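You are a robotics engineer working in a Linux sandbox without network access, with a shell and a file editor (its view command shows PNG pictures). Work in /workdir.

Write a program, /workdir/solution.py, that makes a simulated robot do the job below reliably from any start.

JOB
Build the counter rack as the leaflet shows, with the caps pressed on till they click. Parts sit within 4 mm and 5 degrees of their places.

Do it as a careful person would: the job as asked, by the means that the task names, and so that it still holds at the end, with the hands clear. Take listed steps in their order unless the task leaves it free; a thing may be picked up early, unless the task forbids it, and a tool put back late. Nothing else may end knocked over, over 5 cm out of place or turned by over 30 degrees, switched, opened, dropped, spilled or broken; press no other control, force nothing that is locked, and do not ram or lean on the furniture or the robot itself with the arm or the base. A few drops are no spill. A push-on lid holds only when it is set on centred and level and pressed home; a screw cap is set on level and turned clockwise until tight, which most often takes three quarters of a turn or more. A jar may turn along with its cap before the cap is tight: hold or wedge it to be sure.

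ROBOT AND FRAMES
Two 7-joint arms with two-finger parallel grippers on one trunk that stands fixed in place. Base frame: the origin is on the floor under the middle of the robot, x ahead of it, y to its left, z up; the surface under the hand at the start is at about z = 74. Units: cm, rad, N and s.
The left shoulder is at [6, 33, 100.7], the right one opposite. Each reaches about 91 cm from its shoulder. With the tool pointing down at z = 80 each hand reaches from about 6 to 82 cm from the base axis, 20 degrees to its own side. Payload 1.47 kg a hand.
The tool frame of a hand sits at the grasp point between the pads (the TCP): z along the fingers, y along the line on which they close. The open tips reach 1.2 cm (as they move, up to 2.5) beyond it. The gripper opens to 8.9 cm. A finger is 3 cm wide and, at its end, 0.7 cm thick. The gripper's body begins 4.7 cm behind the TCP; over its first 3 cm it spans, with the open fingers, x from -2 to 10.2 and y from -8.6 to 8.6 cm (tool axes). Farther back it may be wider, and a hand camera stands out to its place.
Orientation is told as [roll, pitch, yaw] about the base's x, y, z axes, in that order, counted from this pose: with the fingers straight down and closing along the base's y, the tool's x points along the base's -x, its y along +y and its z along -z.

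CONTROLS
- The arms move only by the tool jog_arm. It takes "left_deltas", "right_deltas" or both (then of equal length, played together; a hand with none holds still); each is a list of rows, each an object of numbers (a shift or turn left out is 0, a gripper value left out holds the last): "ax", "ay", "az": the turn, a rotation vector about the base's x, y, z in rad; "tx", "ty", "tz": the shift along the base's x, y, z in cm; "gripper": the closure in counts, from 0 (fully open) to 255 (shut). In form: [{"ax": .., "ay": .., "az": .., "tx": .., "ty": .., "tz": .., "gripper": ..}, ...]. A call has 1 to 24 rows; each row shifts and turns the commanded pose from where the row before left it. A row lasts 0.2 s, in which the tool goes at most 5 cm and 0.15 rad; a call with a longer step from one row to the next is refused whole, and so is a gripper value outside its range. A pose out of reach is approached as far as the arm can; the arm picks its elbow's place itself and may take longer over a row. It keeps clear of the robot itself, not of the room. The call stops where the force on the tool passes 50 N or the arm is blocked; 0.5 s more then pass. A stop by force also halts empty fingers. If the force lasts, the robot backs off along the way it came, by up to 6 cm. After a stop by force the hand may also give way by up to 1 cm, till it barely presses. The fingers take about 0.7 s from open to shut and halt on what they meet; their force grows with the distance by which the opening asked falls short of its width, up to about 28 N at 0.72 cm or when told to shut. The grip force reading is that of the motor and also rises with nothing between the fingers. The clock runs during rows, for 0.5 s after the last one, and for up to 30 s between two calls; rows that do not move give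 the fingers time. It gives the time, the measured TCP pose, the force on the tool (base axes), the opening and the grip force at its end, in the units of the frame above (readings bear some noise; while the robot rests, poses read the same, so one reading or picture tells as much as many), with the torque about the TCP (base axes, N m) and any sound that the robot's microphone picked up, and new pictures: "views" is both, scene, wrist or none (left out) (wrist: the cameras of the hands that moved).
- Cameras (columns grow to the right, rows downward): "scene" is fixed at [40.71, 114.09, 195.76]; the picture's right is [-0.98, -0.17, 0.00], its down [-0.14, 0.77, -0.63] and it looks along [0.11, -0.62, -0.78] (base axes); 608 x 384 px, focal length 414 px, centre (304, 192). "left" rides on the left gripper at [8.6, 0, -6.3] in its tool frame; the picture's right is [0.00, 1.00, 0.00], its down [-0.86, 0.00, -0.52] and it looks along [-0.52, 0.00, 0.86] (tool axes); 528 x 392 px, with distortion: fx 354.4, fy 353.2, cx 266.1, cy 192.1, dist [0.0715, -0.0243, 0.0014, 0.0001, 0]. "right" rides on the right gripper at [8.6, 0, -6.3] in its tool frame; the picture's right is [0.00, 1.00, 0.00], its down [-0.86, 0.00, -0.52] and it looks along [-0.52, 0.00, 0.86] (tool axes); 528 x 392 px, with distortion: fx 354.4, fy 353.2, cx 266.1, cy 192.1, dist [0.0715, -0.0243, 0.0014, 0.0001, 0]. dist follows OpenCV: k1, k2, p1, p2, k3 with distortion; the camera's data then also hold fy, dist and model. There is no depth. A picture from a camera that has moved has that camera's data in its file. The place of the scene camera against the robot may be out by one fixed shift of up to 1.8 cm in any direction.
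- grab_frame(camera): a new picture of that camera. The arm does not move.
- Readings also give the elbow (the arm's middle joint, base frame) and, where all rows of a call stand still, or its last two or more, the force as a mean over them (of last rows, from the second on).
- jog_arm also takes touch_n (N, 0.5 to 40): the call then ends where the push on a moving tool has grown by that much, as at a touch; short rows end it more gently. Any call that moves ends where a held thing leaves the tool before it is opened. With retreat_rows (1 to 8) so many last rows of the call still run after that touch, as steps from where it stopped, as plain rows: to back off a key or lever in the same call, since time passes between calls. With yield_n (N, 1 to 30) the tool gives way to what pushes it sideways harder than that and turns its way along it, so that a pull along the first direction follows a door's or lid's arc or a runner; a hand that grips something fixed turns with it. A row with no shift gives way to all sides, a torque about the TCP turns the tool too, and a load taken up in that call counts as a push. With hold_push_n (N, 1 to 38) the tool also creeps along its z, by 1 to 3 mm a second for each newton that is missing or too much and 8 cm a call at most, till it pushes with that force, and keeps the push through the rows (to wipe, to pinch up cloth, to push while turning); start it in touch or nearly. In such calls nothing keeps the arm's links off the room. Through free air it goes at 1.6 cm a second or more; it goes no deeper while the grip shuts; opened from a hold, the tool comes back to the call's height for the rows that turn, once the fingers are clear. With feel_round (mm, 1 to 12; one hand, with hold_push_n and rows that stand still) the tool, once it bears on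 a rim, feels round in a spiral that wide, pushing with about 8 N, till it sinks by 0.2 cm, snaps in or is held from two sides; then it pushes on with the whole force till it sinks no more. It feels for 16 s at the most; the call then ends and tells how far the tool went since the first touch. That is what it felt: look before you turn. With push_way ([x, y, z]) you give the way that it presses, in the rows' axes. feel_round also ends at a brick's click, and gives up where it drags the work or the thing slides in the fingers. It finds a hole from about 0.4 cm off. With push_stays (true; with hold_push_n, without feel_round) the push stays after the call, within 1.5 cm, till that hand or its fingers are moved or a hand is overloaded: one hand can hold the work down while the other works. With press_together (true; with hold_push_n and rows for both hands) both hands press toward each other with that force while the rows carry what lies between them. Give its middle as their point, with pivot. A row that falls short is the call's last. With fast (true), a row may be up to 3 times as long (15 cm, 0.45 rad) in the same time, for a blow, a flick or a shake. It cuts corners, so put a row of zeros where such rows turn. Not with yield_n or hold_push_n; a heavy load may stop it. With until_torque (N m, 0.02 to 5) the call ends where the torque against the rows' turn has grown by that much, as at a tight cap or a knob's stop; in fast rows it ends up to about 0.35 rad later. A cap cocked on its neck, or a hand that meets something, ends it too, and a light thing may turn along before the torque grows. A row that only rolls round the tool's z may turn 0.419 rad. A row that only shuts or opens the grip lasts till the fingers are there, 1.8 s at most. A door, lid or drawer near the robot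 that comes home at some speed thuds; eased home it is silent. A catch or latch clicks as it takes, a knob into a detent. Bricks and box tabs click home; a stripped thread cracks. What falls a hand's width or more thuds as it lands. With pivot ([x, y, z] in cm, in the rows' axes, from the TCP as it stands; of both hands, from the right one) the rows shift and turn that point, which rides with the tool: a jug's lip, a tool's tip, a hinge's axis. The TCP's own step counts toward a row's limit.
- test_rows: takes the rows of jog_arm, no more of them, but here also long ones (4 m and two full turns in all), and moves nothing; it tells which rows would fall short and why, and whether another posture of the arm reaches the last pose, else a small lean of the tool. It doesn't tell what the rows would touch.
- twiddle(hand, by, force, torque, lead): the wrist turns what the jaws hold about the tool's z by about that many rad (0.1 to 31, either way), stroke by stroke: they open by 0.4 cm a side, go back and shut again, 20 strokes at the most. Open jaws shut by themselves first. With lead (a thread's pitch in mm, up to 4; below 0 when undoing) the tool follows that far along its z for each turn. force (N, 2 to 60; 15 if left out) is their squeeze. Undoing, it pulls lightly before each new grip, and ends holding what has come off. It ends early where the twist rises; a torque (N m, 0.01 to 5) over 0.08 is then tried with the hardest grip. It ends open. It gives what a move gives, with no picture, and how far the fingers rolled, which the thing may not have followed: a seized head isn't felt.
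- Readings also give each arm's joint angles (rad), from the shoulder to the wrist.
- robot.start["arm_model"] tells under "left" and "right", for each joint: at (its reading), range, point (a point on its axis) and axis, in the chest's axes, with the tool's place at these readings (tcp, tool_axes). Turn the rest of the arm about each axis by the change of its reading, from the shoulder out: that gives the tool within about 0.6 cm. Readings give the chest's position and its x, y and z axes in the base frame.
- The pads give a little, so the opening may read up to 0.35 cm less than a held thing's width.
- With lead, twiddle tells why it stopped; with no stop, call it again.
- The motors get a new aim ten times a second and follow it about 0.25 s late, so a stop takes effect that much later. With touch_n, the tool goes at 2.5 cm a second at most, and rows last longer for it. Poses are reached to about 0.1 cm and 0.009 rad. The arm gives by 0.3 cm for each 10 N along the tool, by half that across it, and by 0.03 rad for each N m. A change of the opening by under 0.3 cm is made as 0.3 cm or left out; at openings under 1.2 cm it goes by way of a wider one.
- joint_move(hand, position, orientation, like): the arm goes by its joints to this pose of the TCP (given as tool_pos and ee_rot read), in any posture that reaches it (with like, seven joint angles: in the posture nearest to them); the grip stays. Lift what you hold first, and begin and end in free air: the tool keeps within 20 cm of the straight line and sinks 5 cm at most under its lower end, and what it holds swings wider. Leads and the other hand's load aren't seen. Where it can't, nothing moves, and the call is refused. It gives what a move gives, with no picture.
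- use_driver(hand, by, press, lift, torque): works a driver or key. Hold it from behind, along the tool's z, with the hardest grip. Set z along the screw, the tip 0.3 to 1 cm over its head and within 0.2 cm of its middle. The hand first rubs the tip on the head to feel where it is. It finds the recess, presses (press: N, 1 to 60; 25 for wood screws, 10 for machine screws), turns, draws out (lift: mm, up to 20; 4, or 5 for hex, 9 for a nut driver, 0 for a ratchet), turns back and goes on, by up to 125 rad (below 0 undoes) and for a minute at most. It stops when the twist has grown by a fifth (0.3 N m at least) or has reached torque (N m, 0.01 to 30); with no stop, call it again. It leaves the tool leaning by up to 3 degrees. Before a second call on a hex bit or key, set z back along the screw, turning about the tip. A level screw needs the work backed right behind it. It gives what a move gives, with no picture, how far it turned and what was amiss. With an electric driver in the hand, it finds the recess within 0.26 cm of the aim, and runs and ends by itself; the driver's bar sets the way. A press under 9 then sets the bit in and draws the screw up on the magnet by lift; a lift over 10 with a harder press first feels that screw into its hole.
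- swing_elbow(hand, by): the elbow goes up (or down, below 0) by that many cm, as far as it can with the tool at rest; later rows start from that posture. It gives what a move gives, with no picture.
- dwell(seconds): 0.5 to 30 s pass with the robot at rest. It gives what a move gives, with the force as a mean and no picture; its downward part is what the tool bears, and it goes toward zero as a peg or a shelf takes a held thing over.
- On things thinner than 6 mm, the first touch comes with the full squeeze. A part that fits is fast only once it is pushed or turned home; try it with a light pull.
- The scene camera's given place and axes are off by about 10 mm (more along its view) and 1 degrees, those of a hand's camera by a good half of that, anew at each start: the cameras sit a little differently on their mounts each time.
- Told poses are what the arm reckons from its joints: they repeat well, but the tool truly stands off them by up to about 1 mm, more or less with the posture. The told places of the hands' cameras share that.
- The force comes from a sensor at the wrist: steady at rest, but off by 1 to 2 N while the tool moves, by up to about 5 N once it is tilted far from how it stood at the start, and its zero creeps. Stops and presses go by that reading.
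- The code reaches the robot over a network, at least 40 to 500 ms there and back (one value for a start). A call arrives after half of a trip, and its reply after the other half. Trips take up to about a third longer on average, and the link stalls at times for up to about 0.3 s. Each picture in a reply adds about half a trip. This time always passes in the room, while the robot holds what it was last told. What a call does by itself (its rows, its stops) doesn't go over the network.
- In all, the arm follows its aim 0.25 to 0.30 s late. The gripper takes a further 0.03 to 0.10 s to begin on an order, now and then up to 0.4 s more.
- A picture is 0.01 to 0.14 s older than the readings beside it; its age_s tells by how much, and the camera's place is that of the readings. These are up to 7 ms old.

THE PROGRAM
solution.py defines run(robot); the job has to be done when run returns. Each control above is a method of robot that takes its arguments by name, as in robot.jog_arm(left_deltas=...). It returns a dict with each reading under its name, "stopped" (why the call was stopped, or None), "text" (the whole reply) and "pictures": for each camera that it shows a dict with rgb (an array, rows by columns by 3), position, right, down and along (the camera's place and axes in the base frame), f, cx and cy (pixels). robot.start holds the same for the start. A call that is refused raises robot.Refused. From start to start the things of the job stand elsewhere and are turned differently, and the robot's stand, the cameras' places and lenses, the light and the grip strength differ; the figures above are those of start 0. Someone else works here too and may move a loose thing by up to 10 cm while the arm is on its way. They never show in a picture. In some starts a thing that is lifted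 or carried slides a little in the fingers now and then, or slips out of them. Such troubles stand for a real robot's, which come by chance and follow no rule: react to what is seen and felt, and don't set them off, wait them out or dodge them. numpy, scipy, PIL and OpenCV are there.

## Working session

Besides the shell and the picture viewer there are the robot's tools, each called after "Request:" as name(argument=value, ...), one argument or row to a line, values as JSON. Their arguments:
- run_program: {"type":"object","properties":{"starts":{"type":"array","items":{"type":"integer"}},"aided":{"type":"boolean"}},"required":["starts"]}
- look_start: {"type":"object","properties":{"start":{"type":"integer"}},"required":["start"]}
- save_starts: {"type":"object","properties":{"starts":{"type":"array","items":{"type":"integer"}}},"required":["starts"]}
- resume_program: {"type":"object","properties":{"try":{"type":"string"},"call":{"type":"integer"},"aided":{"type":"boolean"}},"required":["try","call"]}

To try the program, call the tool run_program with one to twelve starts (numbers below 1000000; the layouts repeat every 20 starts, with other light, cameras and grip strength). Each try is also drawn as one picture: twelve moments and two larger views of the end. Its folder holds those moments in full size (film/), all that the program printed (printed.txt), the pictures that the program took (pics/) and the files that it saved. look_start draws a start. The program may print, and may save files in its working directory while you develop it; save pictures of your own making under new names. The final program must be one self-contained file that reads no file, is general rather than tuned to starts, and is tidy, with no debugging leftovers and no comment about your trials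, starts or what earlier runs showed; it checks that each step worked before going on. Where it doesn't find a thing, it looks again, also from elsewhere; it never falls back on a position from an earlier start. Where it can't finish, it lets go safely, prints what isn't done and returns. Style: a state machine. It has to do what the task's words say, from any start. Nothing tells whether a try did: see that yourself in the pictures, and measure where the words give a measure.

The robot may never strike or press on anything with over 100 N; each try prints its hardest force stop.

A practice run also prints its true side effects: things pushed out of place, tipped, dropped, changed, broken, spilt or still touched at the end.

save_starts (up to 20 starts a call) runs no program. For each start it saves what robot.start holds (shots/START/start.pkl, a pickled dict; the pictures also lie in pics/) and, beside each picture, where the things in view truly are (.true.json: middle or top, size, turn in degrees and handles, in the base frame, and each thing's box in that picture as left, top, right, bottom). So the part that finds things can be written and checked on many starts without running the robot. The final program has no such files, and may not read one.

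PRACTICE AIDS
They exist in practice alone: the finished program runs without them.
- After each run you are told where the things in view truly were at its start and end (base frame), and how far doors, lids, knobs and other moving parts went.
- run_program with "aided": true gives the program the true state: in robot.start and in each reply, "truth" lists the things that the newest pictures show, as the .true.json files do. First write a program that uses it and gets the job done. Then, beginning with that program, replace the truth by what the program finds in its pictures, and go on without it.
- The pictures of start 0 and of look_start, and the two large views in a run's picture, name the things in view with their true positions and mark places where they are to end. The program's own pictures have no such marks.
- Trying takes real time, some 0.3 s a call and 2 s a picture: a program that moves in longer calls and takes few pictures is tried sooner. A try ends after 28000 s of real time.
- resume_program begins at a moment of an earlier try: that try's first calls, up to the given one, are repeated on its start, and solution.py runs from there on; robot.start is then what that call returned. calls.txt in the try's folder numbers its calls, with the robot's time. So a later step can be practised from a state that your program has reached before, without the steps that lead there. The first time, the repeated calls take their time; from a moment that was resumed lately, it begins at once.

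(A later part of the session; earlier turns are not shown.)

```bash
cd /workdir && export OMP_NUM_THREADS=1 OPENBLAS_NUM_THREADS=1 && (python3 dev/mock.py 0 1 2 3 4 5 6 7 8 9 > tmp/mockA.txt 2>&1 &) ; (python3 dev/mock.py 10 11 12 13 14 15 16 17 18 19 > tmp/mockB.txt 2>&1 &) ; cat dev/src/74_nudges.py; cat dev/log.py
```

```text
# --------------------------------------------------------------------------------------
# Nudging a part that cannot be taken up as it lies
# --------------------------------------------------------------------------------------

Nudge = namedtuple("Nudge", "cost skill arm part path joints")
DRAG_FORCE, RIB_WIDTH, RIB_OPENING = 7.0, 0.4, 3.0


def best_nudge(cell, skill, part, paths, width, costs):
    """The cheapest arm and path of the hand; each path begins with the hover and the touch."""
    nudges = []
    for arm in cell.arms:
        reach = judge(arm, cell.space(arm, [part], postures=()), paths, np.full(len(paths), width), 1)
        best = np.argmin(reach.costs + costs)
        nudges.append(Nudge(reach.costs[best] + costs[best], skill, arm, part, paths[best], reach.joints[best]))
    return min(nudges, key=lambda nudge: nudge.cost)


def holds(part):
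    """Points on the part's upper side, each with the way to the end that would trail behind it, if any."""
    shape = part.shape
    length = np.diff(shape.bounds).max() * part.frame[:3, np.argmax(np.diff(shape.bounds))]
    for share in (0.0, -0.38, 0.38) if shape in (UPRIGHT, BEAM) else (0.0,):
        line = part.centre + share * length + np.outer(np.arange(13, -3, -0.1), Z)
        inside = shape.contains(apply(inverse(part.frame), line))
        if inside.any():
            yield line[inside.argmax()], -2.3 * share * length * (1, 1, 0)


def dragged(frame, point, tail, shifts):
    """For each shift of the point, the frames that a thing passes through as its tail trails behind."""
    tails, frames = np.tile(tail, (len(shifts), 1)), []
    for share in np.linspace(0.1, 1, 10):
        tails = norm(tail) * unit(tails - 0.1 * shifts)
        rotations = turn(np.outer(np.arctan2(cross(tail, tails)[:, 2], tails @ tail), Z))
        frames.append(pose(point + share * shifts - rotations @ point, rotations) @ frame)
    return np.array(frames)


def awkwardness(cell, part, frames, rack):
    """How hard the part would be to get at in each of the frames: hemmed in, or far off for any grasp from above."""
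    tools = grasps_of(part.shape).tools
    at, shoulders = part.frame @ tools, np.array([arm.kinematics.shoulder for arm in cell.arms])
    tools = tools[(at[:, 2, 2] < -0.45) & (np.abs(at[:, 2, 1]) < 0.8)]
    wrists = backed(tools, -cell.arms[0].kinematics.wrist_in_tool[2])[:, :3, 3]
    far = np.array([cdist(apply(frame, wrists), shoulders).min(initial=100.0) for frame in frames])
    room = body_gaps(frames, solid(pose(), part.shape.hull), cell.space(cell.arms[0], [part], rack, postures=()).things)
    return 0.6 * np.maximum(far - 52.0, 0.0) - room


def plan_drags(cell, part, rack, unrest):
    """Ways to drag the part along under the finger tips, up to the first one after which it can be taken up."""
    shifts = np.concatenate([distance * heading(np.arange(0, 360, 15) * DEG) for distance in (4.0, 8.0, 13.0, 19.0)])
    body, things = solid(pose(), part.shape.hull), cell.space(cell.arms[0], [part], postures=()).things
    least_gap, options = min(body_gaps(part.frame[None], body, things)[0], 0.0) - 0.5, []
    for point, tail in holds(part):
        ways = dragged(part.frame, point, tail, shifts)
        centres = ways[-1, :, :3] @ np.r_[part.shape.middle, 1.0]
        free = np.all([body_gaps(frames, body, things) > least_gap for frames in ways], 0)
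        free &= (centres[:, 0] > 42) & (np.abs(centres[:, 1]) < 58)
        costs = awkwardness(cell, part, ways[-1], rack) + 0.1 * norm(shifts) + 0.5 * unrest * cell.random.random(len(shifts))
        options += [(costs[k], point, shifts[k], ways[-1, k]) for k in np.nonzero(free)[0]]
    tips, lean_costs = finger_tip_poses()
    for cost, point, shift, frame in sorted(options, key=lambda option: option[0])[:60]:
        tools = shifted(tips, point + 0.3 * Z)
        on_the_part = body_gaps(raised(tools, 1.0), hand_solid(0.0), solid(*part.blocker)) < 0.1
        paths = np.stack([backed(raised(tools, 1.0), 5.0), tools, shifted(tools, shift), shifted(tools, shift + 4 * Z)], 1)
        nudge = best_nudge(cell, drag, part, paths, 0.0, np.where(on_the_part, np.inf, cost + 0.5 * lean_costs))
        if np.isfinite(nudge.cost) and np.isfinite(best_pick(cell, Part(part.shape, frame), None, [part]).cost):
            yield nudge
            return
        yield nudge._replace(cost=nudge.cost + SET_DOWN_COST)


def plan_tippings(cell, part):
    """Ways to raise a deck that lies upside down by one rib, so far that it falls back the right way up."""
    things, bottom = cell.space(cell.arms[0], [part], postures=()).things, apply(part.frame, DECK.corners)[:, 2].min()
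    for side, yaw in itertools.product((-1, 1), np.array([0, -45, 45, -90, 90]) * DEG):
        outward, frames = side * part.frame[:3, 1], []
        for share in np.linspace(0, 1, 11):
            tipped = shifted(turned(part.frame, share * 100 * DEG * cross(outward, Z), part.centre), 7.0 * share * outward)
            frames.append(DECK.resting(turned(tipped, share ** 2 * yaw * Z, part.centre), bottom))
        fallen = turned(part.frame @ DECK_FLIP, yaw * Z, part.centre)
        if body_gaps(np.array([*frames[2:], fallen]), solid(pose(), DECK.hull), things).min() > 0.0:
            ribs = pinches(DECK, [(0, side * 5.45, RIB / 2)], Y, RIB_WIDTH, (0.18, -0.1, -0.35), angles=range(135, 226, 15))
            arcs = np.array(frames) @ ribs.tools[:, None]
            paths = np.concatenate([backed(arcs[:, :1], HOVER), arcs, shifted(arcs[:, -1:], -10.0 * turn(yaw * Z) @ outward)], 1)
            yield best_nudge(cell, tip_over, part, paths, RIB_OPENING, 4 * ribs.costs + abs(yaw))


def plan_nudge(cell, part, rack, unrest):
    """The best nudge, or None."""
    tippings = plan_tippings(cell, part) if part.shape is DECK and part.frame[2, 2] < -0.9 else ()
    for nudges in (tippings, plan_drags(cell, part, rack, unrest)):
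        if possible := [nudge for nudge in nudges if np.isfinite(nudge.cost)]:
            return min(possible, key=lambda nudge: nudge.cost)
    return None


def drag(arm, part, path):
    """Bears on the part with the shut finger tips and draws it along."""
    _, touch, end, over = path
    arm.set_opening(0.0)
    if not arm.advance(raised(touch, 1.0)) or arm.advance(raised(touch, -1.3)):
        raise Lost(part, "was not felt where it was seen")
    arm.press_down(DRAG_FORCE, difference(touch, end)[0])
    arm.way_back = [raised(arm.aim, over[2, 3] - end[2, 3])]


def tip_over(arm, part, path):
    """Raises the deck by its rib until it leans on the hand, and draws the hand away."""
    in_part = inverse(part.frame) @ path
    arm.set_opening(RIB_OPENING)
    sight_loose(arm, part)
    _, touch, *arc, away = part.frame @ in_part
    grasp(arm, part, inverse(part.frame) @ touch, RIB_WIDTH)
    arm.way_back = []
    all(arm.jog(tool, touch=12.0) for tool in arc)
    arm.way_back = [shifted(arm.aim, difference(arc[-1], away)[0])]
    arm.let_go(RIB_OPENING)


def carry_out(nudge):
    _, skill, arm, part, path, joints = nudge
    go_to_start(arm, postures_along(arm, joints, path[1:]))
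    skill(arm, part, path)
    arm.withdraw()
# ---- development logging (not part of the final program)
import pickle as _pk, time as _tm, functools as _ft, os as _os
np.set_printoptions(precision=2, suppress=True, linewidth=200)
_LOG = None
_MOVES = open("moves.pkl", "wb")
_NOW = {"t": 0.0, "n": 0}
def _log(*a):
    global _LOG
    _LOG = _LOG or open("log.txt", "w")
    print(f"[{_NOW['n']} {_NOW['t']:.0f}s]", *a, file=_LOG, flush=True)
_call = Cell.call
def _logged_call(self, control, **kw):
    real = self.robot
    class Spy:
        Refused = real.Refused
        def __getattr__(s, name):
            def f(**k):
                if name == "joint_move":
                    arm = self.arms[k["hand"] == "right"]
                    mv = dict(n=_NOW["n"] + 1, h=k["hand"], q0=arm.joints, like=np.array(k["like"]), other=arm.other.joints, load=arm.load and (arm.load.shape.name, arm.grip),
                              opening=(arm.opening, arm.other.opening), t0=_NOW["t"], cpu=_tm.process_time() - _NOW.get("cpu", 0), parts=[(q.shape.name, q.frame) for q in self.parts])
                try: r = getattr(real, name)(**k)
                except real.Refused as e:
                    if name == "joint_move": _pk.dump(dict(mv, q1=None, text=str(e)), _MOVES); _MOVES.flush()
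                    _log("    REFUSED", name, str(e)[:90]); raise
                _NOW["cpu"] = _tm.process_time()
                if name == "joint_move":
                    q1 = np.array(r[k["hand"] + "_joint angles"])
                    _pk.dump(dict(mv, q1=q1, t1=r["t"], text=r["text"]), _MOVES); _MOVES.flush()
                    if np.abs(q1 - mv["like"]).max() > 0.25: _log("    OTHER POSTURE", mv["q0"], mv["like"], q1)
                _NOW["n"] += 1
                _NOW["t"] = r.get("t", _NOW["t"]); _NOW["last"] = r
                if name == "grab_frame": _NOW["pic"] = r
                else:
                    h = k.get("hand") or ("left" if "left_deltas" in k else "right")
                    rows = k.get(h + "_deltas", [])
                    tot = np.array([sum(x.get(q, 0) for x in rows) for q in ROW_KEYS])
                    extra = [l for l in r["text"].split("\n") if not l.startswith(("left_", "right_", "chest", "t:", "stopped")) and "joints allow" not in l]
                    what = "G%d" % rows[0]["gripper"] if rows and "gripper" in rows[0] else "push%g" % k["hold_push_n"] if "hold_push_n" in k else tot if rows else ""
                    _log("   ", "jog" if rows else "move", h[0].upper(), what, "->", np.array(r[h + "_tool_pos"]), "F", np.array(r[h + "_contact_force"]), "op", r[h + "_opening"], "STOP " + str(r["stopped"])[:(28 if "changed by" in str(r["stopped"]) else 300)] if r["stopped"] else "", "|".join(extra)[:400])
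                return r
            return f
    self.robot = Spy()
    try: return _call(self, control, **kw)
    finally: self.robot = real
Cell.call = _logged_call
def _beliefs(cell):
    return dict(parts=[(q.shape.name, q.frame, q.done) for q in cell.parts],
                arms={a.name: dict(tool=a.tool, opening=a.opening, joints=a.joints, grip=a.grip, load=cell.parts.index(a.load) if a.load else None,
                                   pinch=a.pinch, way_back=a.way_back, error=a.camera.error, tone=a.camera.table_tone) for a in cell.arms})
_look = Arm.look
def _logged_look(self):
    v = _look(self)
    r = _NOW["pic"]; p = dict(r["pictures"][self.name])
    _os.makedirs("rec", exist_ok=True)
    v.number = _NOW["n"]
    _pk.dump(dict(h=self.name, pic=p, blockers=v.blockers, truth=r.get("truth"), error=self.camera.error, tone=self.camera.table_tone, **_beliefs(self.cell)), open(f"rec/{_NOW['n']}.pkl", "wb"))
    _NOW.setdefault("truths", []).append(r.get("truth") or []); del _NOW["truths"][:-3]
    return v
Arm.look = _logged_look
_NAMES = {"rack upright": UPRIGHT, "rack beam": BEAM, "rack deck": DECK, "upright cap": CAP, "rack plinth": PLINTH}
def _err(part):
    T = [t for ts in _NOW.get("truths", [])[::-1] for t in ts if _NAMES.get(t["name"]) is part.shape]
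    if not T: return ""
    c = apply(part.frame, part.shape.bounds.mean(1))
    t = min(T, key=lambda t: round(norm(c - t["centre"]) / 1.5))
    return f"err {c - t['centre']} tilt {math.acos(min(1, abs(part.frame[2, 2]))) / DEG:.1f}/{t['tilt']}"
def _delta(a, b):
    s, w = difference(a, b); return f"{s} {(w / DEG).round(1)}"
def _wrap(name, before=None, after=None):
    f = globals()[name]
    @_ft.wraps(f)
    def g(*a, **k):
        memo = before(*a, **k) if before else None
        r = f(*a, **k)
        if after: after(memo, r, *a, **k)
        return r
    globals()[name] = g
def _nums(views): return [v.number for v in views]
_wrap("best_fit", after=lambda m, r, *a, **k: _NOW.update(fit=r))
_wrap("refit", after=lambda m, r, cell, part, views, *a: r.support > 0.33 or _log("  faint", part.shape.name, part.centre, _nums(views), "sup %.2f n %d" % r[1:3], "GONE" * int(is_gone(r))))
_wrap("right_way_up", after=lambda m, r, views, shape, frame, b: r is frame or _log("  cap flipped", apply(r, CAP.middle), _nums(views), r[2, :3]))
_wrap("press_home", lambda place, p: _log("  press", p.arm.name, place.name, place.part.centre, "cost %.1f" % p.cost, "z", p.offset[:3, 2], "lean %.0f" % (math.asin(p.offset[2, 0]) / DEG)))
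_wrap("sight_rack", after=lambda m, r, cell, views, wanted: len(wanted) == 1 and _log("  rack", wanted[0].centre, _err(wanted[0])))
_wrap("sight_loose", lambda arm, part: part.frame, lambda m, r, arm, part: _log("  loose", part.shape.name, _delta(m, part.frame), "sup %.2f n %d" % _NOW["fit"][1:3], _err(part)))
_wrap("sight_load", lambda arm, v, o: arm.load.frame, lambda m, r, arm, v, o: _log("  load", _nums(v), o.number, _delta(m, arm.load.frame), "sup %.2f n %d" % _NOW["fit"][1:3]))
_wrap("sight_work", lambda arm, *a: arm.load.frame, lambda m, r, arm, pts, bearers=(), *a: _log("  work", _delta(m, arm.load.frame), _err(arm.load), *[_err(b) for b in bearers[:1]]))
_wrap("sight_seated", after=lambda m, r, cell, place, views: _log("  seated", _nums(views), _delta(place.goal(), place.part.frame), "misfit %.2f" % r, _err(place.part)))
_wrap("take_up", lambda p: _log("  pick", p.arm.name, p.part.shape.name, p.part.centre, "cost %.1f" % p.cost, "at", p.tool[:3, 3], "z", p.tool[:3, 2], "y", p.tool[:3, 1], p.width))
_wrap("hand_over", lambda g, tool, w, q: _log("  handover from", g.name, "at", tool[:3, 3], "z", tool[:3, 2], "y", tool[:3, 1]))
_wrap("put_in", lambda arm, place, plan, **k: _log("  put", arm.name, place.name, place.goal()[:3, 3], "cost %.1f drop %.1f" % (plan.cost, plan.drop), "z", (place.goal() @ plan.symmetry @ inverse(arm.grip))[:3, 2]))
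_wrap("take_stock", lambda cell, *a: list(cell.parts), lambda m, r, cell, views, *a: _log("  stock", _nums(views)[::len(views) - 1], *[f"{p.shape.name[0]}{p.centre.round(1)}{'' if p.frame[2, 2] > .99 else p.frame[2, :3].round(1)}" for p in cell.parts if p not in m]))
for _c in (Placing, Plugging, SettingDown):
    def _mk(f):
        def g(self):
            h = self.height; r = f(self); _log("  settle", bool(r), "height %.2f -> %.2f" % (h, self.height), "to end", _delta(self.part.frame, self.end)); return r
        return g
    _c.settle = _mk(_c.settle)
for _s in State:
    if _s is not State.END:
        def _mk(f, nm):
            def g(self):
                _log(nm, "cpu %.0f" % _tm.process_time()); _NOW["job"] = self
                _os.makedirs("snap", exist_ok=True)
                if not _os.path.exists(f"snap/{_NOW['n']}.pkl"):
                    _pk.dump(dict(places=[self.cell.parts.index(p.part) if p.part else None for p in self.places], lost=[(q.shape.name, q.frame, self.cell.parts.index(q) if q in self.cell.parts else None) for q in self.lost],
                                  unsure=self.unsure, clearing=self.clearing, **_beliefs(self.cell)), open(f"snap/{_NOW['n']}.pkl", "wb"))
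                try: return f(self)
                except (Setback, Lost) as e:
                    _log("!!", nm, e, "sup %.2f n %d" % tuple(_NOW.get("fit", [0, 0, 0])[1:3])); raise
            return g
        setattr(Job, _s.name.lower(), _mk(getattr(Job, _s.name.lower()), _s.name))
```

```bash
cd /workdir && cat dev/src/72_skills.py
```

```text
# --------------------------------------------------------------------------------------
# Skills: taking up, handing over, putting in place
# --------------------------------------------------------------------------------------

SEATED = 0.4
PRESS_FORCES = (24.0, 30.0)


def widest_opening(space, tool, width):
    """The widest opening that the hand has room for on its way to the grasp."""
    tools = np.array([backed(tool, distance) for distance in np.linspace(0, HOVER, 7)])
    openings = width + np.array([3.6, 2.8, 2.0, 1.5, FINGER_ROOM, 0.7])
    gaps = np.array([space.hand_gaps(tools, hand_solid(width + 0.7, opening)).min() for opening in openings])
    return openings[np.argmax(gaps >= min(0.5, max(gaps[-2], min(gaps[-1], 0.1)) - 0.01))]


def pinched_frame(arm, part):
    """Where the part is once the fingers have centred it; the opening tells whether they have turned it too."""
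    tool = inverse(part.frame) @ arm.tool
    spins = np.arange(-45, 46, 3) * DEG if part.shape in (UPRIGHT, CAP) and abs(tool[2, 1]) < 0.1 else np.zeros(1)
    turned_tools = pose(rotation=turn(np.outer(spins, Z))) @ tool
    widths = np.abs(turned_tools[:, :3, 1]) @ np.diff(part.shape.hull[0])[:, 0]
    return arm.tool @ inverse(turned_tools[np.argmin(np.abs(widths - arm.opening) + 0.3 * np.abs(spins))])


def grasp(arm, part, tool, width):
    """Moves in from the hover and shuts the fingers on the part."""
    opening, aim = arm.opening, part.frame @ tool
    if arm.advance(backed(aim, 0.6 * HOVER)):
        arm.advance(aim)
    if norm((arm.tool - aim)[:3, 3]) > 0.45:
        raise Setback(f"the {arm.name} hand touched something on its way to the {part.shape.name}")
    arm.set_opening(0.0)
    narrowest = min(width, np.diff(part.shape.hull[0]).min() if part.shape is not CAP else CAP_WIDTH)
    if not max(0.4 * narrowest, narrowest - 0.45) < arm.opening < width + 0.5:
        arm.set_opening(opening)
        raise Setback(f"the {arm.name} hand did not get hold of the {part.shape.name}")
    arm.hold(part, pinched_frame(arm, part))


def take_up(pick):
    _, arm, part, tool, width, joints = pick
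    aim = part.frame @ tool
    go_to_start(arm, postures_along(arm, joints, [aim, raised(aim, LIFT)]))
    arm.set_opening(widest_opening(arm.cell.space(arm), aim, width))
    sight_loose(arm, part)
    if norm((part.frame @ tool - aim)[:3, 3]) > 1.0:
        raise Lost(part, "has been shifted")
    grasp(arm, part, tool, width)
    arm.way_back = [raised(arm.aim, LIFT)]
    arm.withdraw()


def hand_over(giver, tool, width, postures):
    taker, part = giver.other, giver.load
    go_to_start(giver, [postures[0]])
    aim = part.frame @ tool
    sight_work(giver, apply(part.frame, part.shape.corners[:8]))
    if is_astray(aim, part.frame @ tool):
        raise Setback(f"the {part.shape.name} has slid in the fingers")
    taker.set_opening(width + 2.0)
    taker.travel(postures[1])
    grasp(taker, part, tool, width)
    taker.way_back = []
    giver.way_back = [backed(giver.aim, HOVER)]
    giver.let_go(2.0)
    giver.withdraw()


def is_astray(planned, needed):
    """Whether the tool would have to leave its planned pose by so much that the plan no longer holds."""
    shift, spin = difference(planned, needed)
    return norm(shift) > 2.0 or norm(spin) > 10 * DEG


class Placing:
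    """Puts an arm's load into a place in the rack, while the other hand watches."""

    def __init__(self, arm, place, plan):
        self.arm, self.place, self.drop, self.part = arm, place, plan.drop, arm.load
        arm.hold(self.part, self.part.frame @ inverse(plan.symmetry))
        self.planned = [self.carrying(step.frame) for step in self.way]
        seated = self.carrying(self.end)
        self.postures = postures_along(arm, plan.joints, [*self.planned[1:], seated, *way_out(place, seated)])

    @property
    def way(self):
        return self.place.way_in(self.place.goal())

    @property
    def end(self):
        """The frame in which the load is to be let go."""
        return raised(self.place.goal(), self.drop)

    @property
    def height(self):
        return self.part.frame[2, 3] - self.end[2, 3]

    @property
    def points(self):
        return apply(self.part.frame, self.place.key_points())

    def carrying(self, frame):
        """The tool pose that brings the load to a frame."""
        return frame @ inverse(self.arm.grip)

    def run(self, wary):
        self.bring_in(wary)
        if not self.seat():
            raise Setback(f"the {self.place.name} does not go in")
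        self.release()
        self.check()
        self.arm.withdraw()

    def look(self):
        if not sight_work(self.arm, self.points, [bearer.part for bearer in self.place.bearers], self.postures):
            raise Setback(f"the {self.arm.other.name} hand has no view of the {self.place.name}")
        self.arm.hold(self.part, self.place.confined(self.part.frame))

    def line_up(self, number):
        """Brings the load to this step of its way by sight; a large correction is looked at again."""
        for _ in range(3):
            self.look()
            aim = self.way[number].frame
            if is_astray(self.planned[number], self.carrying(aim)):
                raise Setback(f"the {self.part.shape.name} has slid in the fingers")
            off = self.place.misfit(self.part.frame, aim)
            if self.arm.jog(self.carrying(aim)) and off < 0.8:
                return
        raise Setback(f"the {self.place.name} does not line up")

    def bring_in(self, wary):
        go_to_start(self.arm, self.postures)
        for number, step in enumerate(self.way):
            if number and not self.arm.advance(self.carrying(self.way[number].frame)):
                raise Setback(f"the {self.place.name} touched something on its way in")
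            if step.look or wary and not number:
                self.line_up(number)

    def seat(self):
        """Lowers the load; if it catches on the way, lifts it and lines it up anew. Tells whether it is in."""
        arm = self.arm
        for _ in range(3):
            arm.way_back.append(arm.aim)
            arm.jog(self.carrying(raised(self.end, 0.0 if self.drop else -0.3)), step=0.3)
            if self.settle():
                return True
            arm.jog(arm.way_back.pop(), touch=15.0)
            self.line_up(-1)
        return False

    def settle(self):
        """Tells whether the lowered load is in. A long part can swivel unfelt, so it is looked at."""
        self.look()
        return self.place.misfit(self.part.frame, self.end) < SEATED + 0.05

    def release(self):
        arm = self.arm
        arm.way_back = way_out(self.place, arm.aim)[::-1]
        arm.let_go(FINGER_ROOM)
        self.place.fill(self.part)
        arm.jog(arm.way_back.pop(), touch=15.0)

    def check(self):
        """Makes sure that the part has stayed in its seat; before it is given up, it is looked at from another side."""
        views = [self.arm.look()]
        for view in itertools.islice(watch(self.arm, self.part, self.points, self.postures), 2):
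            views.append(view)
            if sight_seated(self.arm.cell, self.place, views) < SEATED:
                self.place.fill(self.part)
                return
        self.place.vacate()
        raise Lost(self.part, f"does not sit right as the {self.place.name}")


class Plugging(Placing):
    """A part that catches on the rim of its seat is felt into it."""

    loose_height = SEATED

    def settle(self):
        if self.height > self.loose_height:
            self.arm.press_down(12.0, feel_round=4)
        return self.height < self.loose_height


class Capping(Plugging):
    """A cap is only set on, as it would slide in the fingers before it clicks."""

    loose_height = CAP_DEPTH / 2

    def seat(self):
        """A cap that will not go on at all is taken to be upside down."""
        seated = super().seat()
        if not seated:
            self.arm.hold(self.part, self.part.frame @ CAP_FLIP)
        return seated


class SettingDown(Placing):
    """Sets the load down on a free spot of the table."""

    def look(self):
        sight_work(self.arm, self.points, (), self.postures)

    def settle(self):
        return self.height < 2 * SEATED

    def check(self):
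        if not self.part.level:
            raise Lost(self.part, "has been set down aslant")
        sight_loose(self.arm, self.part)


def put_in(arm, place, plan, wary=False):
    way = SettingDown if isinstance(place, Spot) else {UPRIGHT: Plugging, CAP: Capping}.get(place.shape, Placing)
    way(arm, place, plan).run(wary)


def press_home(place, press):
    """Presses on a cap with the shut finger tips until it clicks."""
    _, arm, offset, joints = press
    cap = place.part
    go_to_start(arm, postures_along(arm, joints, [shifted(offset, cap.frame[:3, 3])]))
    arm.set_opening(0.0)
    if sight_rack(arm.cell, [arm.look()], [cap]):
        raise Lost(cap, "is no longer on its upright")
    bearing = shifted(offset, cap.frame[:3, 3])
    if not arm.advance(raised(bearing, 1.2)) or arm.advance(raised(bearing, -0.8)):
        raise Lost(cap, "was not felt where it was seen")
    for force in PRESS_FORCES:
        arm.press_down(force)
        if arm.cell.click_heard:
            place.clicked, arm.cell.click_heard = True, False
            return arm.withdraw()
    raise Setback(f"the {place.name} has not clicked")
```

```bash
cd /workdir && cat dev/src/60_robot.py; cat dev/src/55_motion.py
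```

```text
# --------------------------------------------------------------------------------------
# The robot and what it believes about the room
# --------------------------------------------------------------------------------------

ROW_KEYS = ("tx", "ty", "tz", "ax", "ay", "az")
IN_FRONT, OVER_TABLE = (18.0, 120.0), (33.0, 64.0)
BEHIND = np.array([span((-40, -9), 24, (60, 220)), span((-60, -24), 200, (60, 220))])
UNSEEN = np.array([span((24, 110), 220, (TABLE, 97.0)), span((82, 110), 220, (TABLE, 102.0))])


class Setback(Exception):
    """A step did not work; the state machine decides what to try next."""


class Refusal(Setback):
    """The robot would not carry out a call."""


class Lost(Exception):
    """A part is not where it was believed to be."""

    def __init__(self, part, why):
        super().__init__(f"the {part.shape.name} {why}")
        self.part = part


class Arm:
    """One arm: its readings, its load and the calls that move it."""

    def __init__(self, cell, name, kinematics):
        self.cell, self.name, self.kinematics = cell, name, kinematics
        self.side = np.sign(kinematics.shoulder[1])
        self.camera = Camera()
        self.aim = pose()
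        self.load = self.grip = self.pinch = None
        self.way_back = []

    def read(self, reply):
        rotation = Rotation.from_euler("xyz", reply[f"{self.name}_ee_rot"]).as_matrix() @ TOOL_DOWN
        self.tool = pose(reply[f"{self.name}_tool_pos"], rotation)
        self.joints = np.array(reply[f"{self.name}_joint angles"])
        self.force = np.array(reply[f"{self.name}_contact_force"])
        self.opening = float(np.clip(reply[f"{self.name}_opening"], 0, FULL_OPENING))
        shift, spin = difference(self.aim, self.tool)
        if norm(shift) > 0.4 or norm(spin) > 0.03:
            self.aim = self.tool
        if self.load:
            self.load.frame = self.tool @ self.grip

    def hold(self, part, frame):
        """Notes that the part is in the fingers, at this frame."""
        if self.load is not part:
            self.load, self.pinch = part, self.opening
        self.grip, part.frame = inverse(self.tool) @ frame, frame

    @property
    def other(self):
        return next(arm for arm in self.cell.arms if arm is not self)

    @property
    def body(self):
        """The hand with its load, in the tool frame."""
        return merged([hand_solid(self.opening)] + ([solid(self.grip, self.load.shape.hull)] if self.load else []))

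    @property
    def balls(self):
        return link_balls(*self.kinematics.frames(self.joints))[0]

    def play_rows(self, rows, **options):
        return self.cell.call("jog_arm", **{f"{self.name}_deltas": rows}, **options)

    def jog(self, target, touch=5.0, step=1.0):
        """Feels its way along a straight line; tells whether it got to the end without a touch."""
        start = self.aim
        shift, spin = difference(start, target)
        count = math.ceil(max(norm(shift) / step, norm(spin) / (0.04 * step)) - 0.01)
        for first in range(0, count, 24):
            rows = [dict(zip(ROW_KEYS, map(float, np.r_[shift, spin] / count)))] * min(24, count - first)
            self.aim = between(start, target, (first + len(rows)) / count)
            if self.play_rows(rows, touch_n=touch)["stopped"]:
                self.aim = self.tool
                return False
        return True

    def press_down(self, force, shift=0 * X, **options):
        """Bears down with the force, and goes on doing so through a level shift."""
        count = min(math.ceil(2 * norm(shift)), 16)
        rows = [{}] * 8 + [dict(zip(ROW_KEYS, map(float, shift / count))) for _ in range(count)]
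        self.play_rows(rows, hold_push_n=force, push_way=[0.0, 0.0, -1.0], **options)
        self.aim = self.tool

    def advance(self, target):
        """Jogs one step further into a tight place, and notes the way back."""
        self.way_back.append(self.aim)
        return self.jog(target)

    def withdraw(self):
        """Goes back to free air by the way that has been noted."""
        while self.way_back:
            self.jog(self.way_back.pop(), touch=15.0, step=2.0)

    def set_opening(self, opening):
        self.play_rows([{"gripper": int(np.clip(round(255 * (1 - opening / FULL_OPENING)), 0, 255))}])

    def let_go(self, room):
        self.load = None
        self.set_opening(self.opening + room)

    def travel(self, goal):
        """Goes to a posture through free air."""
        if np.abs(goal - self.joints).max() < 0.02:
            return
        space, body = self.cell.space(self), self.body
        for clearance in (2.8, 1.2):
            path = find_path(space, body, self.joints, goal, clearance, OVER_TABLE if self.load else IN_FRONT)
            if path:
                break
        else:
            raise Setback(f"there is no free path for the {self.name} arm")
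        for posture in path:
            try:
                self.move_straight(posture, 1.5 if self.load else 2.6)
            except Refusal:
                self.move_straight(posture, CREEP)

    def move_straight(self, goal, longest):
        """A straight move of the joints, in pieces no longer than given."""
        robot_alone = self.cell.space(self, without=self.cell.parts)
        for posture in short_moves(robot_alone, hand_solid(self.opening), self.joints, goal, longest):
            tool = self.kinematics.forward(posture)
            angles = Rotation.from_matrix(tool[:3, :3] @ TOOL_DOWN).as_euler("xyz")
            reply = self.cell.call("joint_move", hand=self.name, position=tool[:3, 3].tolist(),
                                   orientation=angles.tolist(), like=posture.tolist())
            if reply["stopped"] or norm(self.balls - link_balls(*self.kinematics.frames(posture))[0]).max() > 6.0:
                raise Setback(f"the {self.name} arm did not get to its posture")
            self.aim = tool

    def look(self):
        picture = self.cell.call("grab_frame", camera=self.name)["pictures"][self.name]
        return View(picture, self.camera, self.cell.robot_blockers(self))


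class Cell:
    """The two arms and the things that they know of."""

    def __init__(self, robot):
        self.robot = robot
        chest = pose(robot.start["chest position"], np.array(robot.start["chest axes"]).T)
        self.arms = [Arm(self, name, Kinematics(robot.start["arm_model"][name], chest)) for name in ("left", "right")]
        self.columns = np.array([arm.kinematics.shoulder - k * 6 * Z for arm in self.arms for k in range(2, 5)])
        self.parts = []
        self.unseen = [UNSEEN]
        self.click_heard = False
        self.random = np.random.default_rng(0)
        for arm in self.arms:
            arm.read(robot.start)

    def call(self, control, **arguments):
        try:
            reply = getattr(self.robot, control)(**arguments)
        except self.robot.Refused as refusal:
            raise Refusal(f"{control} was refused: {refusal}") from None
        for arm in self.arms:
            if f"{arm.name}_tool_pos" in reply:
                arm.read(reply)
        self.click_heard |= any(sound in reply["text"] for sound in ("snap", "click"))
        for arm in self.arms:
            if arm.load and (arm.opening < 0.5 * arm.pinch or f"({arm.name} hand): the held thing left" in reply["text"]):
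                raise Lost(arm.load, "slipped out of the fingers")
        return reply

    @property
    def rack(self):
        """The parts that are in their places, beginning with the plinth."""
        return [part for part in self.parts if part.done]

    @property
    def free_arms(self):
        return [arm for arm in self.arms if not arm.load]

    def blockers(self, but=None):
        return [part.blocker for part in self.parts if part is not but]

    def space(self, arm, without=(), extra=(), postures=None):
        """What the arm has to keep clear of, with the other arm in the given postures or as it stands."""
        other = arm.other
        parts = [part for part in [*self.parts, *extra] if part is not arm.load and part not in without]
        solids = [solid(*part.blocker) for part in parts] + [solid(pose(), boxes) for boxes in (BEHIND, *self.unseen)]
        balls, radii = [self.columns, other.kinematics.shoulder], [np.full(len(self.columns), 6.5), LINK_RADII[:1]]
        for posture in [other.joints] if postures is None else postures:
            frames = other.kinematics.frames(posture)
            solids.append(solid(frames[2][0], hand_boxes(other.opening)))
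            if other.load and other.load not in without:
                solids.append(solid(frames[2][0] @ other.grip, other.load.shape.hull))
            balls.append(link_balls(*frames)[0])
            radii.append(LINK_RADII)
        return Space(arm.kinematics, merged(solids), np.vstack(balls), np.concatenate(radii))

    def robot_blockers(self, arm):
        """The parts of the robot that may hide something from the arm's camera."""
        return [(arm.tool, grown(finger_boxes(arm.opening)[:8], 0.1)),
                (arm.other.tool, hand_boxes(arm.other.opening)), (pose(), link_cubes(arm.other.balls, 0.85))]


def viewing_tools(eyes, targets, rolls, dip=0.0):
    """Tool poses that put the camera at each eye, looking at its target, for several rolls.

    With a dip, the target shows so far above the picture's middle, away from the fingers.
    """
    along = unit(np.atleast_2d(targets - eyes))[:, None]
    level = unit(cross(along, unit(Z + 0.01 * X)))
    angles = 2 * math.pi * np.arange(rolls)[:, None] / rolls
    right = np.cos(angles) * level + np.sin(angles) * cross(along, level)
    axes = np.stack([right, cross(along, right), np.broadcast_to(along, right.shape)], -1)
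    return (pose(np.atleast_2d(eyes)[:, None], axes @ turn(-dip * X)) @ inverse(CAMERA)).reshape(-1, 4, 4)


def go_to_best(arm, tools, costs=0.0, coming=()):
    """Takes the arm to the cheapest of the tool poses that it can get to; tells whether it did.

    It stays out of the postures that the other arm is coming to.
    """
    space, body = arm.cell.space(arm, postures=[arm.other.joints, *coming]), arm.body
    reach = reach_along(space, tools[:, None], body, arm.joints, space.hand_gaps(tools, body) > 2.5)
    total = reach.costs + costs
    for best in np.argsort(total)[:3]:
        if np.isfinite(total[best]):
            try:
                arm.travel(reach.joints[best])
                return True
            except Setback:
                continue
    return False


def park(arm, coming=()):
    """Takes the arm out of the other one's way."""
    random = arm.cell.random
    spots = random.uniform((34, 38, 108), (50, 58, 124), (24, 3)) * (1, arm.side, 1)
    rotations = turn(np.outer(random.uniform(-math.pi, math.pi, len(spots)), Z)) @ (arm.tool[:3, :3] if arm.load else TOOL_DOWN)
    go_to_best(arm, pose(spots, rotations), coming=coming)


def postures_along(arm, first, tools):
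    postures = [first]
    for tool in tools:
        postures.append(arm.kinematics.follow(postures[-1], tool[None], 6)[0][0])
    return postures


def go_to_start(arm, postures):
    """Takes the arm to the first of the postures, once the other arm has made room for all of them."""
    other = arm.other
    crossed = other.tool[1, 3] * other.side < -5.0
    if crossed or arm.cell.space(other, postures=postures).gaps(other.joints[None], other.body)[0] < 1.0:
        park(other, postures)
    try:
        arm.travel(postures[0])
    except Setback:
        park(other, postures)
        arm.travel(postures[0])
# --------------------------------------------------------------------------------------
# Postures and paths
# --------------------------------------------------------------------------------------

LEVERS = np.array([70.0, 70.0, 50.0, 50.0, 32.0, 32.0, 14.0])
JOINT_COSTS = np.array([0.35, 0.35, 0.3, 0.2, 0.25, 0.2, 0.12])
EASY_LOW, EASY_HIGH = np.array([(-2.85, -1.8, -2.85, 0.7, -2.85, -0.8, -2.85), (2.85, 1.85, 2.85, 2.7, 2.85, 1.9, 2.85)])
CREEP = 0.25
Reach = namedtuple("Reach", "costs joints")


def discomfort(kinematics, joints):
    """Cost of a posture: a low elbow, a stretched arm or a joint near its limit."""
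    points = kinematics.frames(joints)[0]
    stretch = norm(points[:, 4] - points[:, 0]) - kinematics.upper - kinematics.fore
    return (0.04 * (kinematics.upper + points[:, 0, 2] - points[:, 3, 2]) + 1.2 * ramp(stretch, -3.0, 0.0)
            + 1.5 * (1 - ramp(kinematics.slack(joints), 0.1, 0.5)) + 0.3 * ramp(np.abs(joints[:, [0, 2]]), 1.5, 3.0).sum(1))


def best_of_each(index, costs, count):
    """Positions of the cheapest few entries for each value of the index."""
    order = np.lexsort((costs, index))
    order = order[np.isfinite(costs[order])]
    rank = np.arange(len(order)) - np.searchsorted(index[order], index[order])
    return order[rank < count]


def follow_paths(space, paths, anchor, body, joints):
    """From the postures at the anchors of the paths: the least gap on the way, and the first posture."""
    kinematics, gaps = space.kinematics, np.full(len(joints), FAR)
    for steps in (range(anchor + 1, paths.shape[1]), range(anchor - 1, -1, -1)):
        now = joints
        for step in steps:
            before, (now, short) = now, kinematics.follow(now, paths[:, step], 4)
            failed = (short > 0.05) | (kinematics.slack(now) < 0.1) | (np.abs(now - before).max(1) > 0.9)
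            gaps = np.where(failed, -FAR, np.minimum(gaps, space.arm_gaps(now, body)))
    return gaps, now


def reach_along(space, paths, body, present, wanted=None, anchor=-1):
    """For each path of tool poses, its cost and the posture to begin it in.

    The postures are sought at one pose of the path, the anchor, and followed to both of its ends.
    The cheapest are tried first and, where none of them will do, some of all the others.
    """
    kinematics, anchor = space.kinematics, anchor % paths.shape[1]
    wanted = np.arange(len(paths)) if wanted is None else np.nonzero(wanted)[0]
    result = Reach(np.full(len(paths), np.inf), np.zeros((len(paths), 7)))
    index, joints = kinematics.solve(paths[wanted, anchor], 48)
    index, costs = wanted[index], discomfort(kinematics, joints) + np.abs(joints - present) @ JOINT_COSTS
    untried = np.ones(len(index), bool)
    for spread in (1.5, 30.0):
        untried &= np.isinf(result.costs[index])
        keep = best_of_each(index, np.where(untried, costs + spread * np.random.default_rng(0).random(len(costs)), np.inf), 10)
        untried[keep] = False
        gaps = space.arm_gaps(joints[keep], body)
        roomy = best_of_each(index[keep], np.where(gaps > 0.3, costs[keep] - 0.3 * gaps, np.inf), 3)
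        keep, gaps = keep[roomy], gaps[roomy]
        if len(keep):
            on_the_way, first = follow_paths(space, paths[index[keep]], anchor, body, joints[keep])
            gaps = np.minimum(gaps, on_the_way)
            totals = np.where(gaps > 0.3, costs[keep] + 0.3 * (FAR - gaps), np.inf)
            best = best_of_each(index[keep], totals, 1)
            result.costs[index[keep[best]]], result.joints[index[keep[best]]] = totals[best], first[best]
    return result


def postures_between(a, b, spacing=2.5):
    return np.linspace(a, b, int(norm((b - a) * LEVERS) / spacing) + 2)


def find_path(space, body, start, goal, clearance, limits):
    """Postures that lead from start to goal by straight moves of the joints, or None.

    The path keeps its clearance, except near an end that has less. The limits are the least x and
    the greatest distance to either side that the hand may have.
    """
    kinematics, ends, random = space.kinematics, np.array([start, goal]), np.random.default_rng(1)

    def room(joints):
        x, y = kinematics.frames(joints)[2][:, :2, 3].T
        return np.min([space.gaps(joints, body), x - limits[0], limits[1] - np.abs(y)], 0)

    at_ends = room(ends)

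    def clear(joints):
        allowed = at_ends - 0.3 + 0.08 * cdist(joints * LEVERS, ends * LEVERS)
        return room(joints) >= np.minimum(clearance, allowed.min(1))

    def edge_clear(a, b):
        joints = postures_between(a, b)
        return clear(joints[::5]).all() and clear(joints).all()

    if edge_clear(start, goal):
        return [goal]
    nodes, known = ends, {(0, 1): False}
    for spread, stray in ((0.05, 0.0), (0.25, 0.0), (0.1, 8.0), (0.5, 4.0), (0.9, 0.0)):
        line = start + np.clip(random.uniform(-0.3, 1.3, (60, 1)), 0, 1) * (goal - start)
        lifts = random.uniform((-16, -10, 0), (4, 10, 34), (60, 3)) + random.normal(0, stray, (60, 3))
        fresh = kinematics.follow(line, shifted(kinematics.frames(line)[2], lifts), 4)[0] + random.normal(0, spread, (60, 7))
        fresh = np.clip(fresh, kinematics.low + 0.15, kinematics.high - 0.15)
        nodes = np.vstack([nodes, fresh[clear(fresh)]])
        weights = cdist(nodes * LEVERS, nodes * LEVERS) + 25.0
        for (a, b), free in known.items():
            weights[a, b] = weights[b, a] = weights[a, b] if free else np.inf
        for _ in range(250):
            lengths, previous = dijkstra(weights, indices=1, return_predecessors=True)
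            if not np.isfinite(lengths[0]):
                break
            route = [0]
            while route[-1] != 1:
                route.append(previous[route[-1]])
            for a, b in itertools.pairwise(route):
                edge = (min(a, b), max(a, b))
                if edge not in known:
                    known[edge] = edge_clear(nodes[a], nodes[b])
                if not known[edge]:
                    weights[a, b] = weights[b, a] = np.inf
                    break
            else:
                return list(nodes[route[1:]])
    return None


def is_easy(space, body, postures):
    """Whether the postures are well within the arm's ranges and well clear of what is in the space."""
    tools = space.kinematics.frames(postures)[2]
    return (((postures > EASY_LOW) & (postures < EASY_HIGH)).all() and space.gaps(postures, body).min() > 2.5
            and tools[:, 0, 3].max() < 80 and tools[:, 2, 3].max() < 135 and tools[:, 2, 2].max() < 0.3)


def short_moves(space, body, start, goal, longest):
    """The straight move of the joints, cut into pieces that each keep the tool near its own line.

    Where the going is not easy, the arm might take a way of its own over a long piece, so it creeps.
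    """
    postures, length = np.linspace(start, goal, 15), np.abs(goal - start).max()
    places = space.kinematics.frames(postures)[2][:, :3, 3]
    astray = norm(places - np.linspace(places[0], places[-1], 15)).max()
    sink = min(places[0, 2], places[-1, 2]) - places[:, 2].min()
    if length < CREEP or length < longest and astray < 12 and sink < 3 and is_easy(space, body, postures):
        return [goal]
    middle = (start + goal) / 2
    return short_moves(space, body, start, middle, longest) + short_moves(space, body, middle, goal, longest)
```

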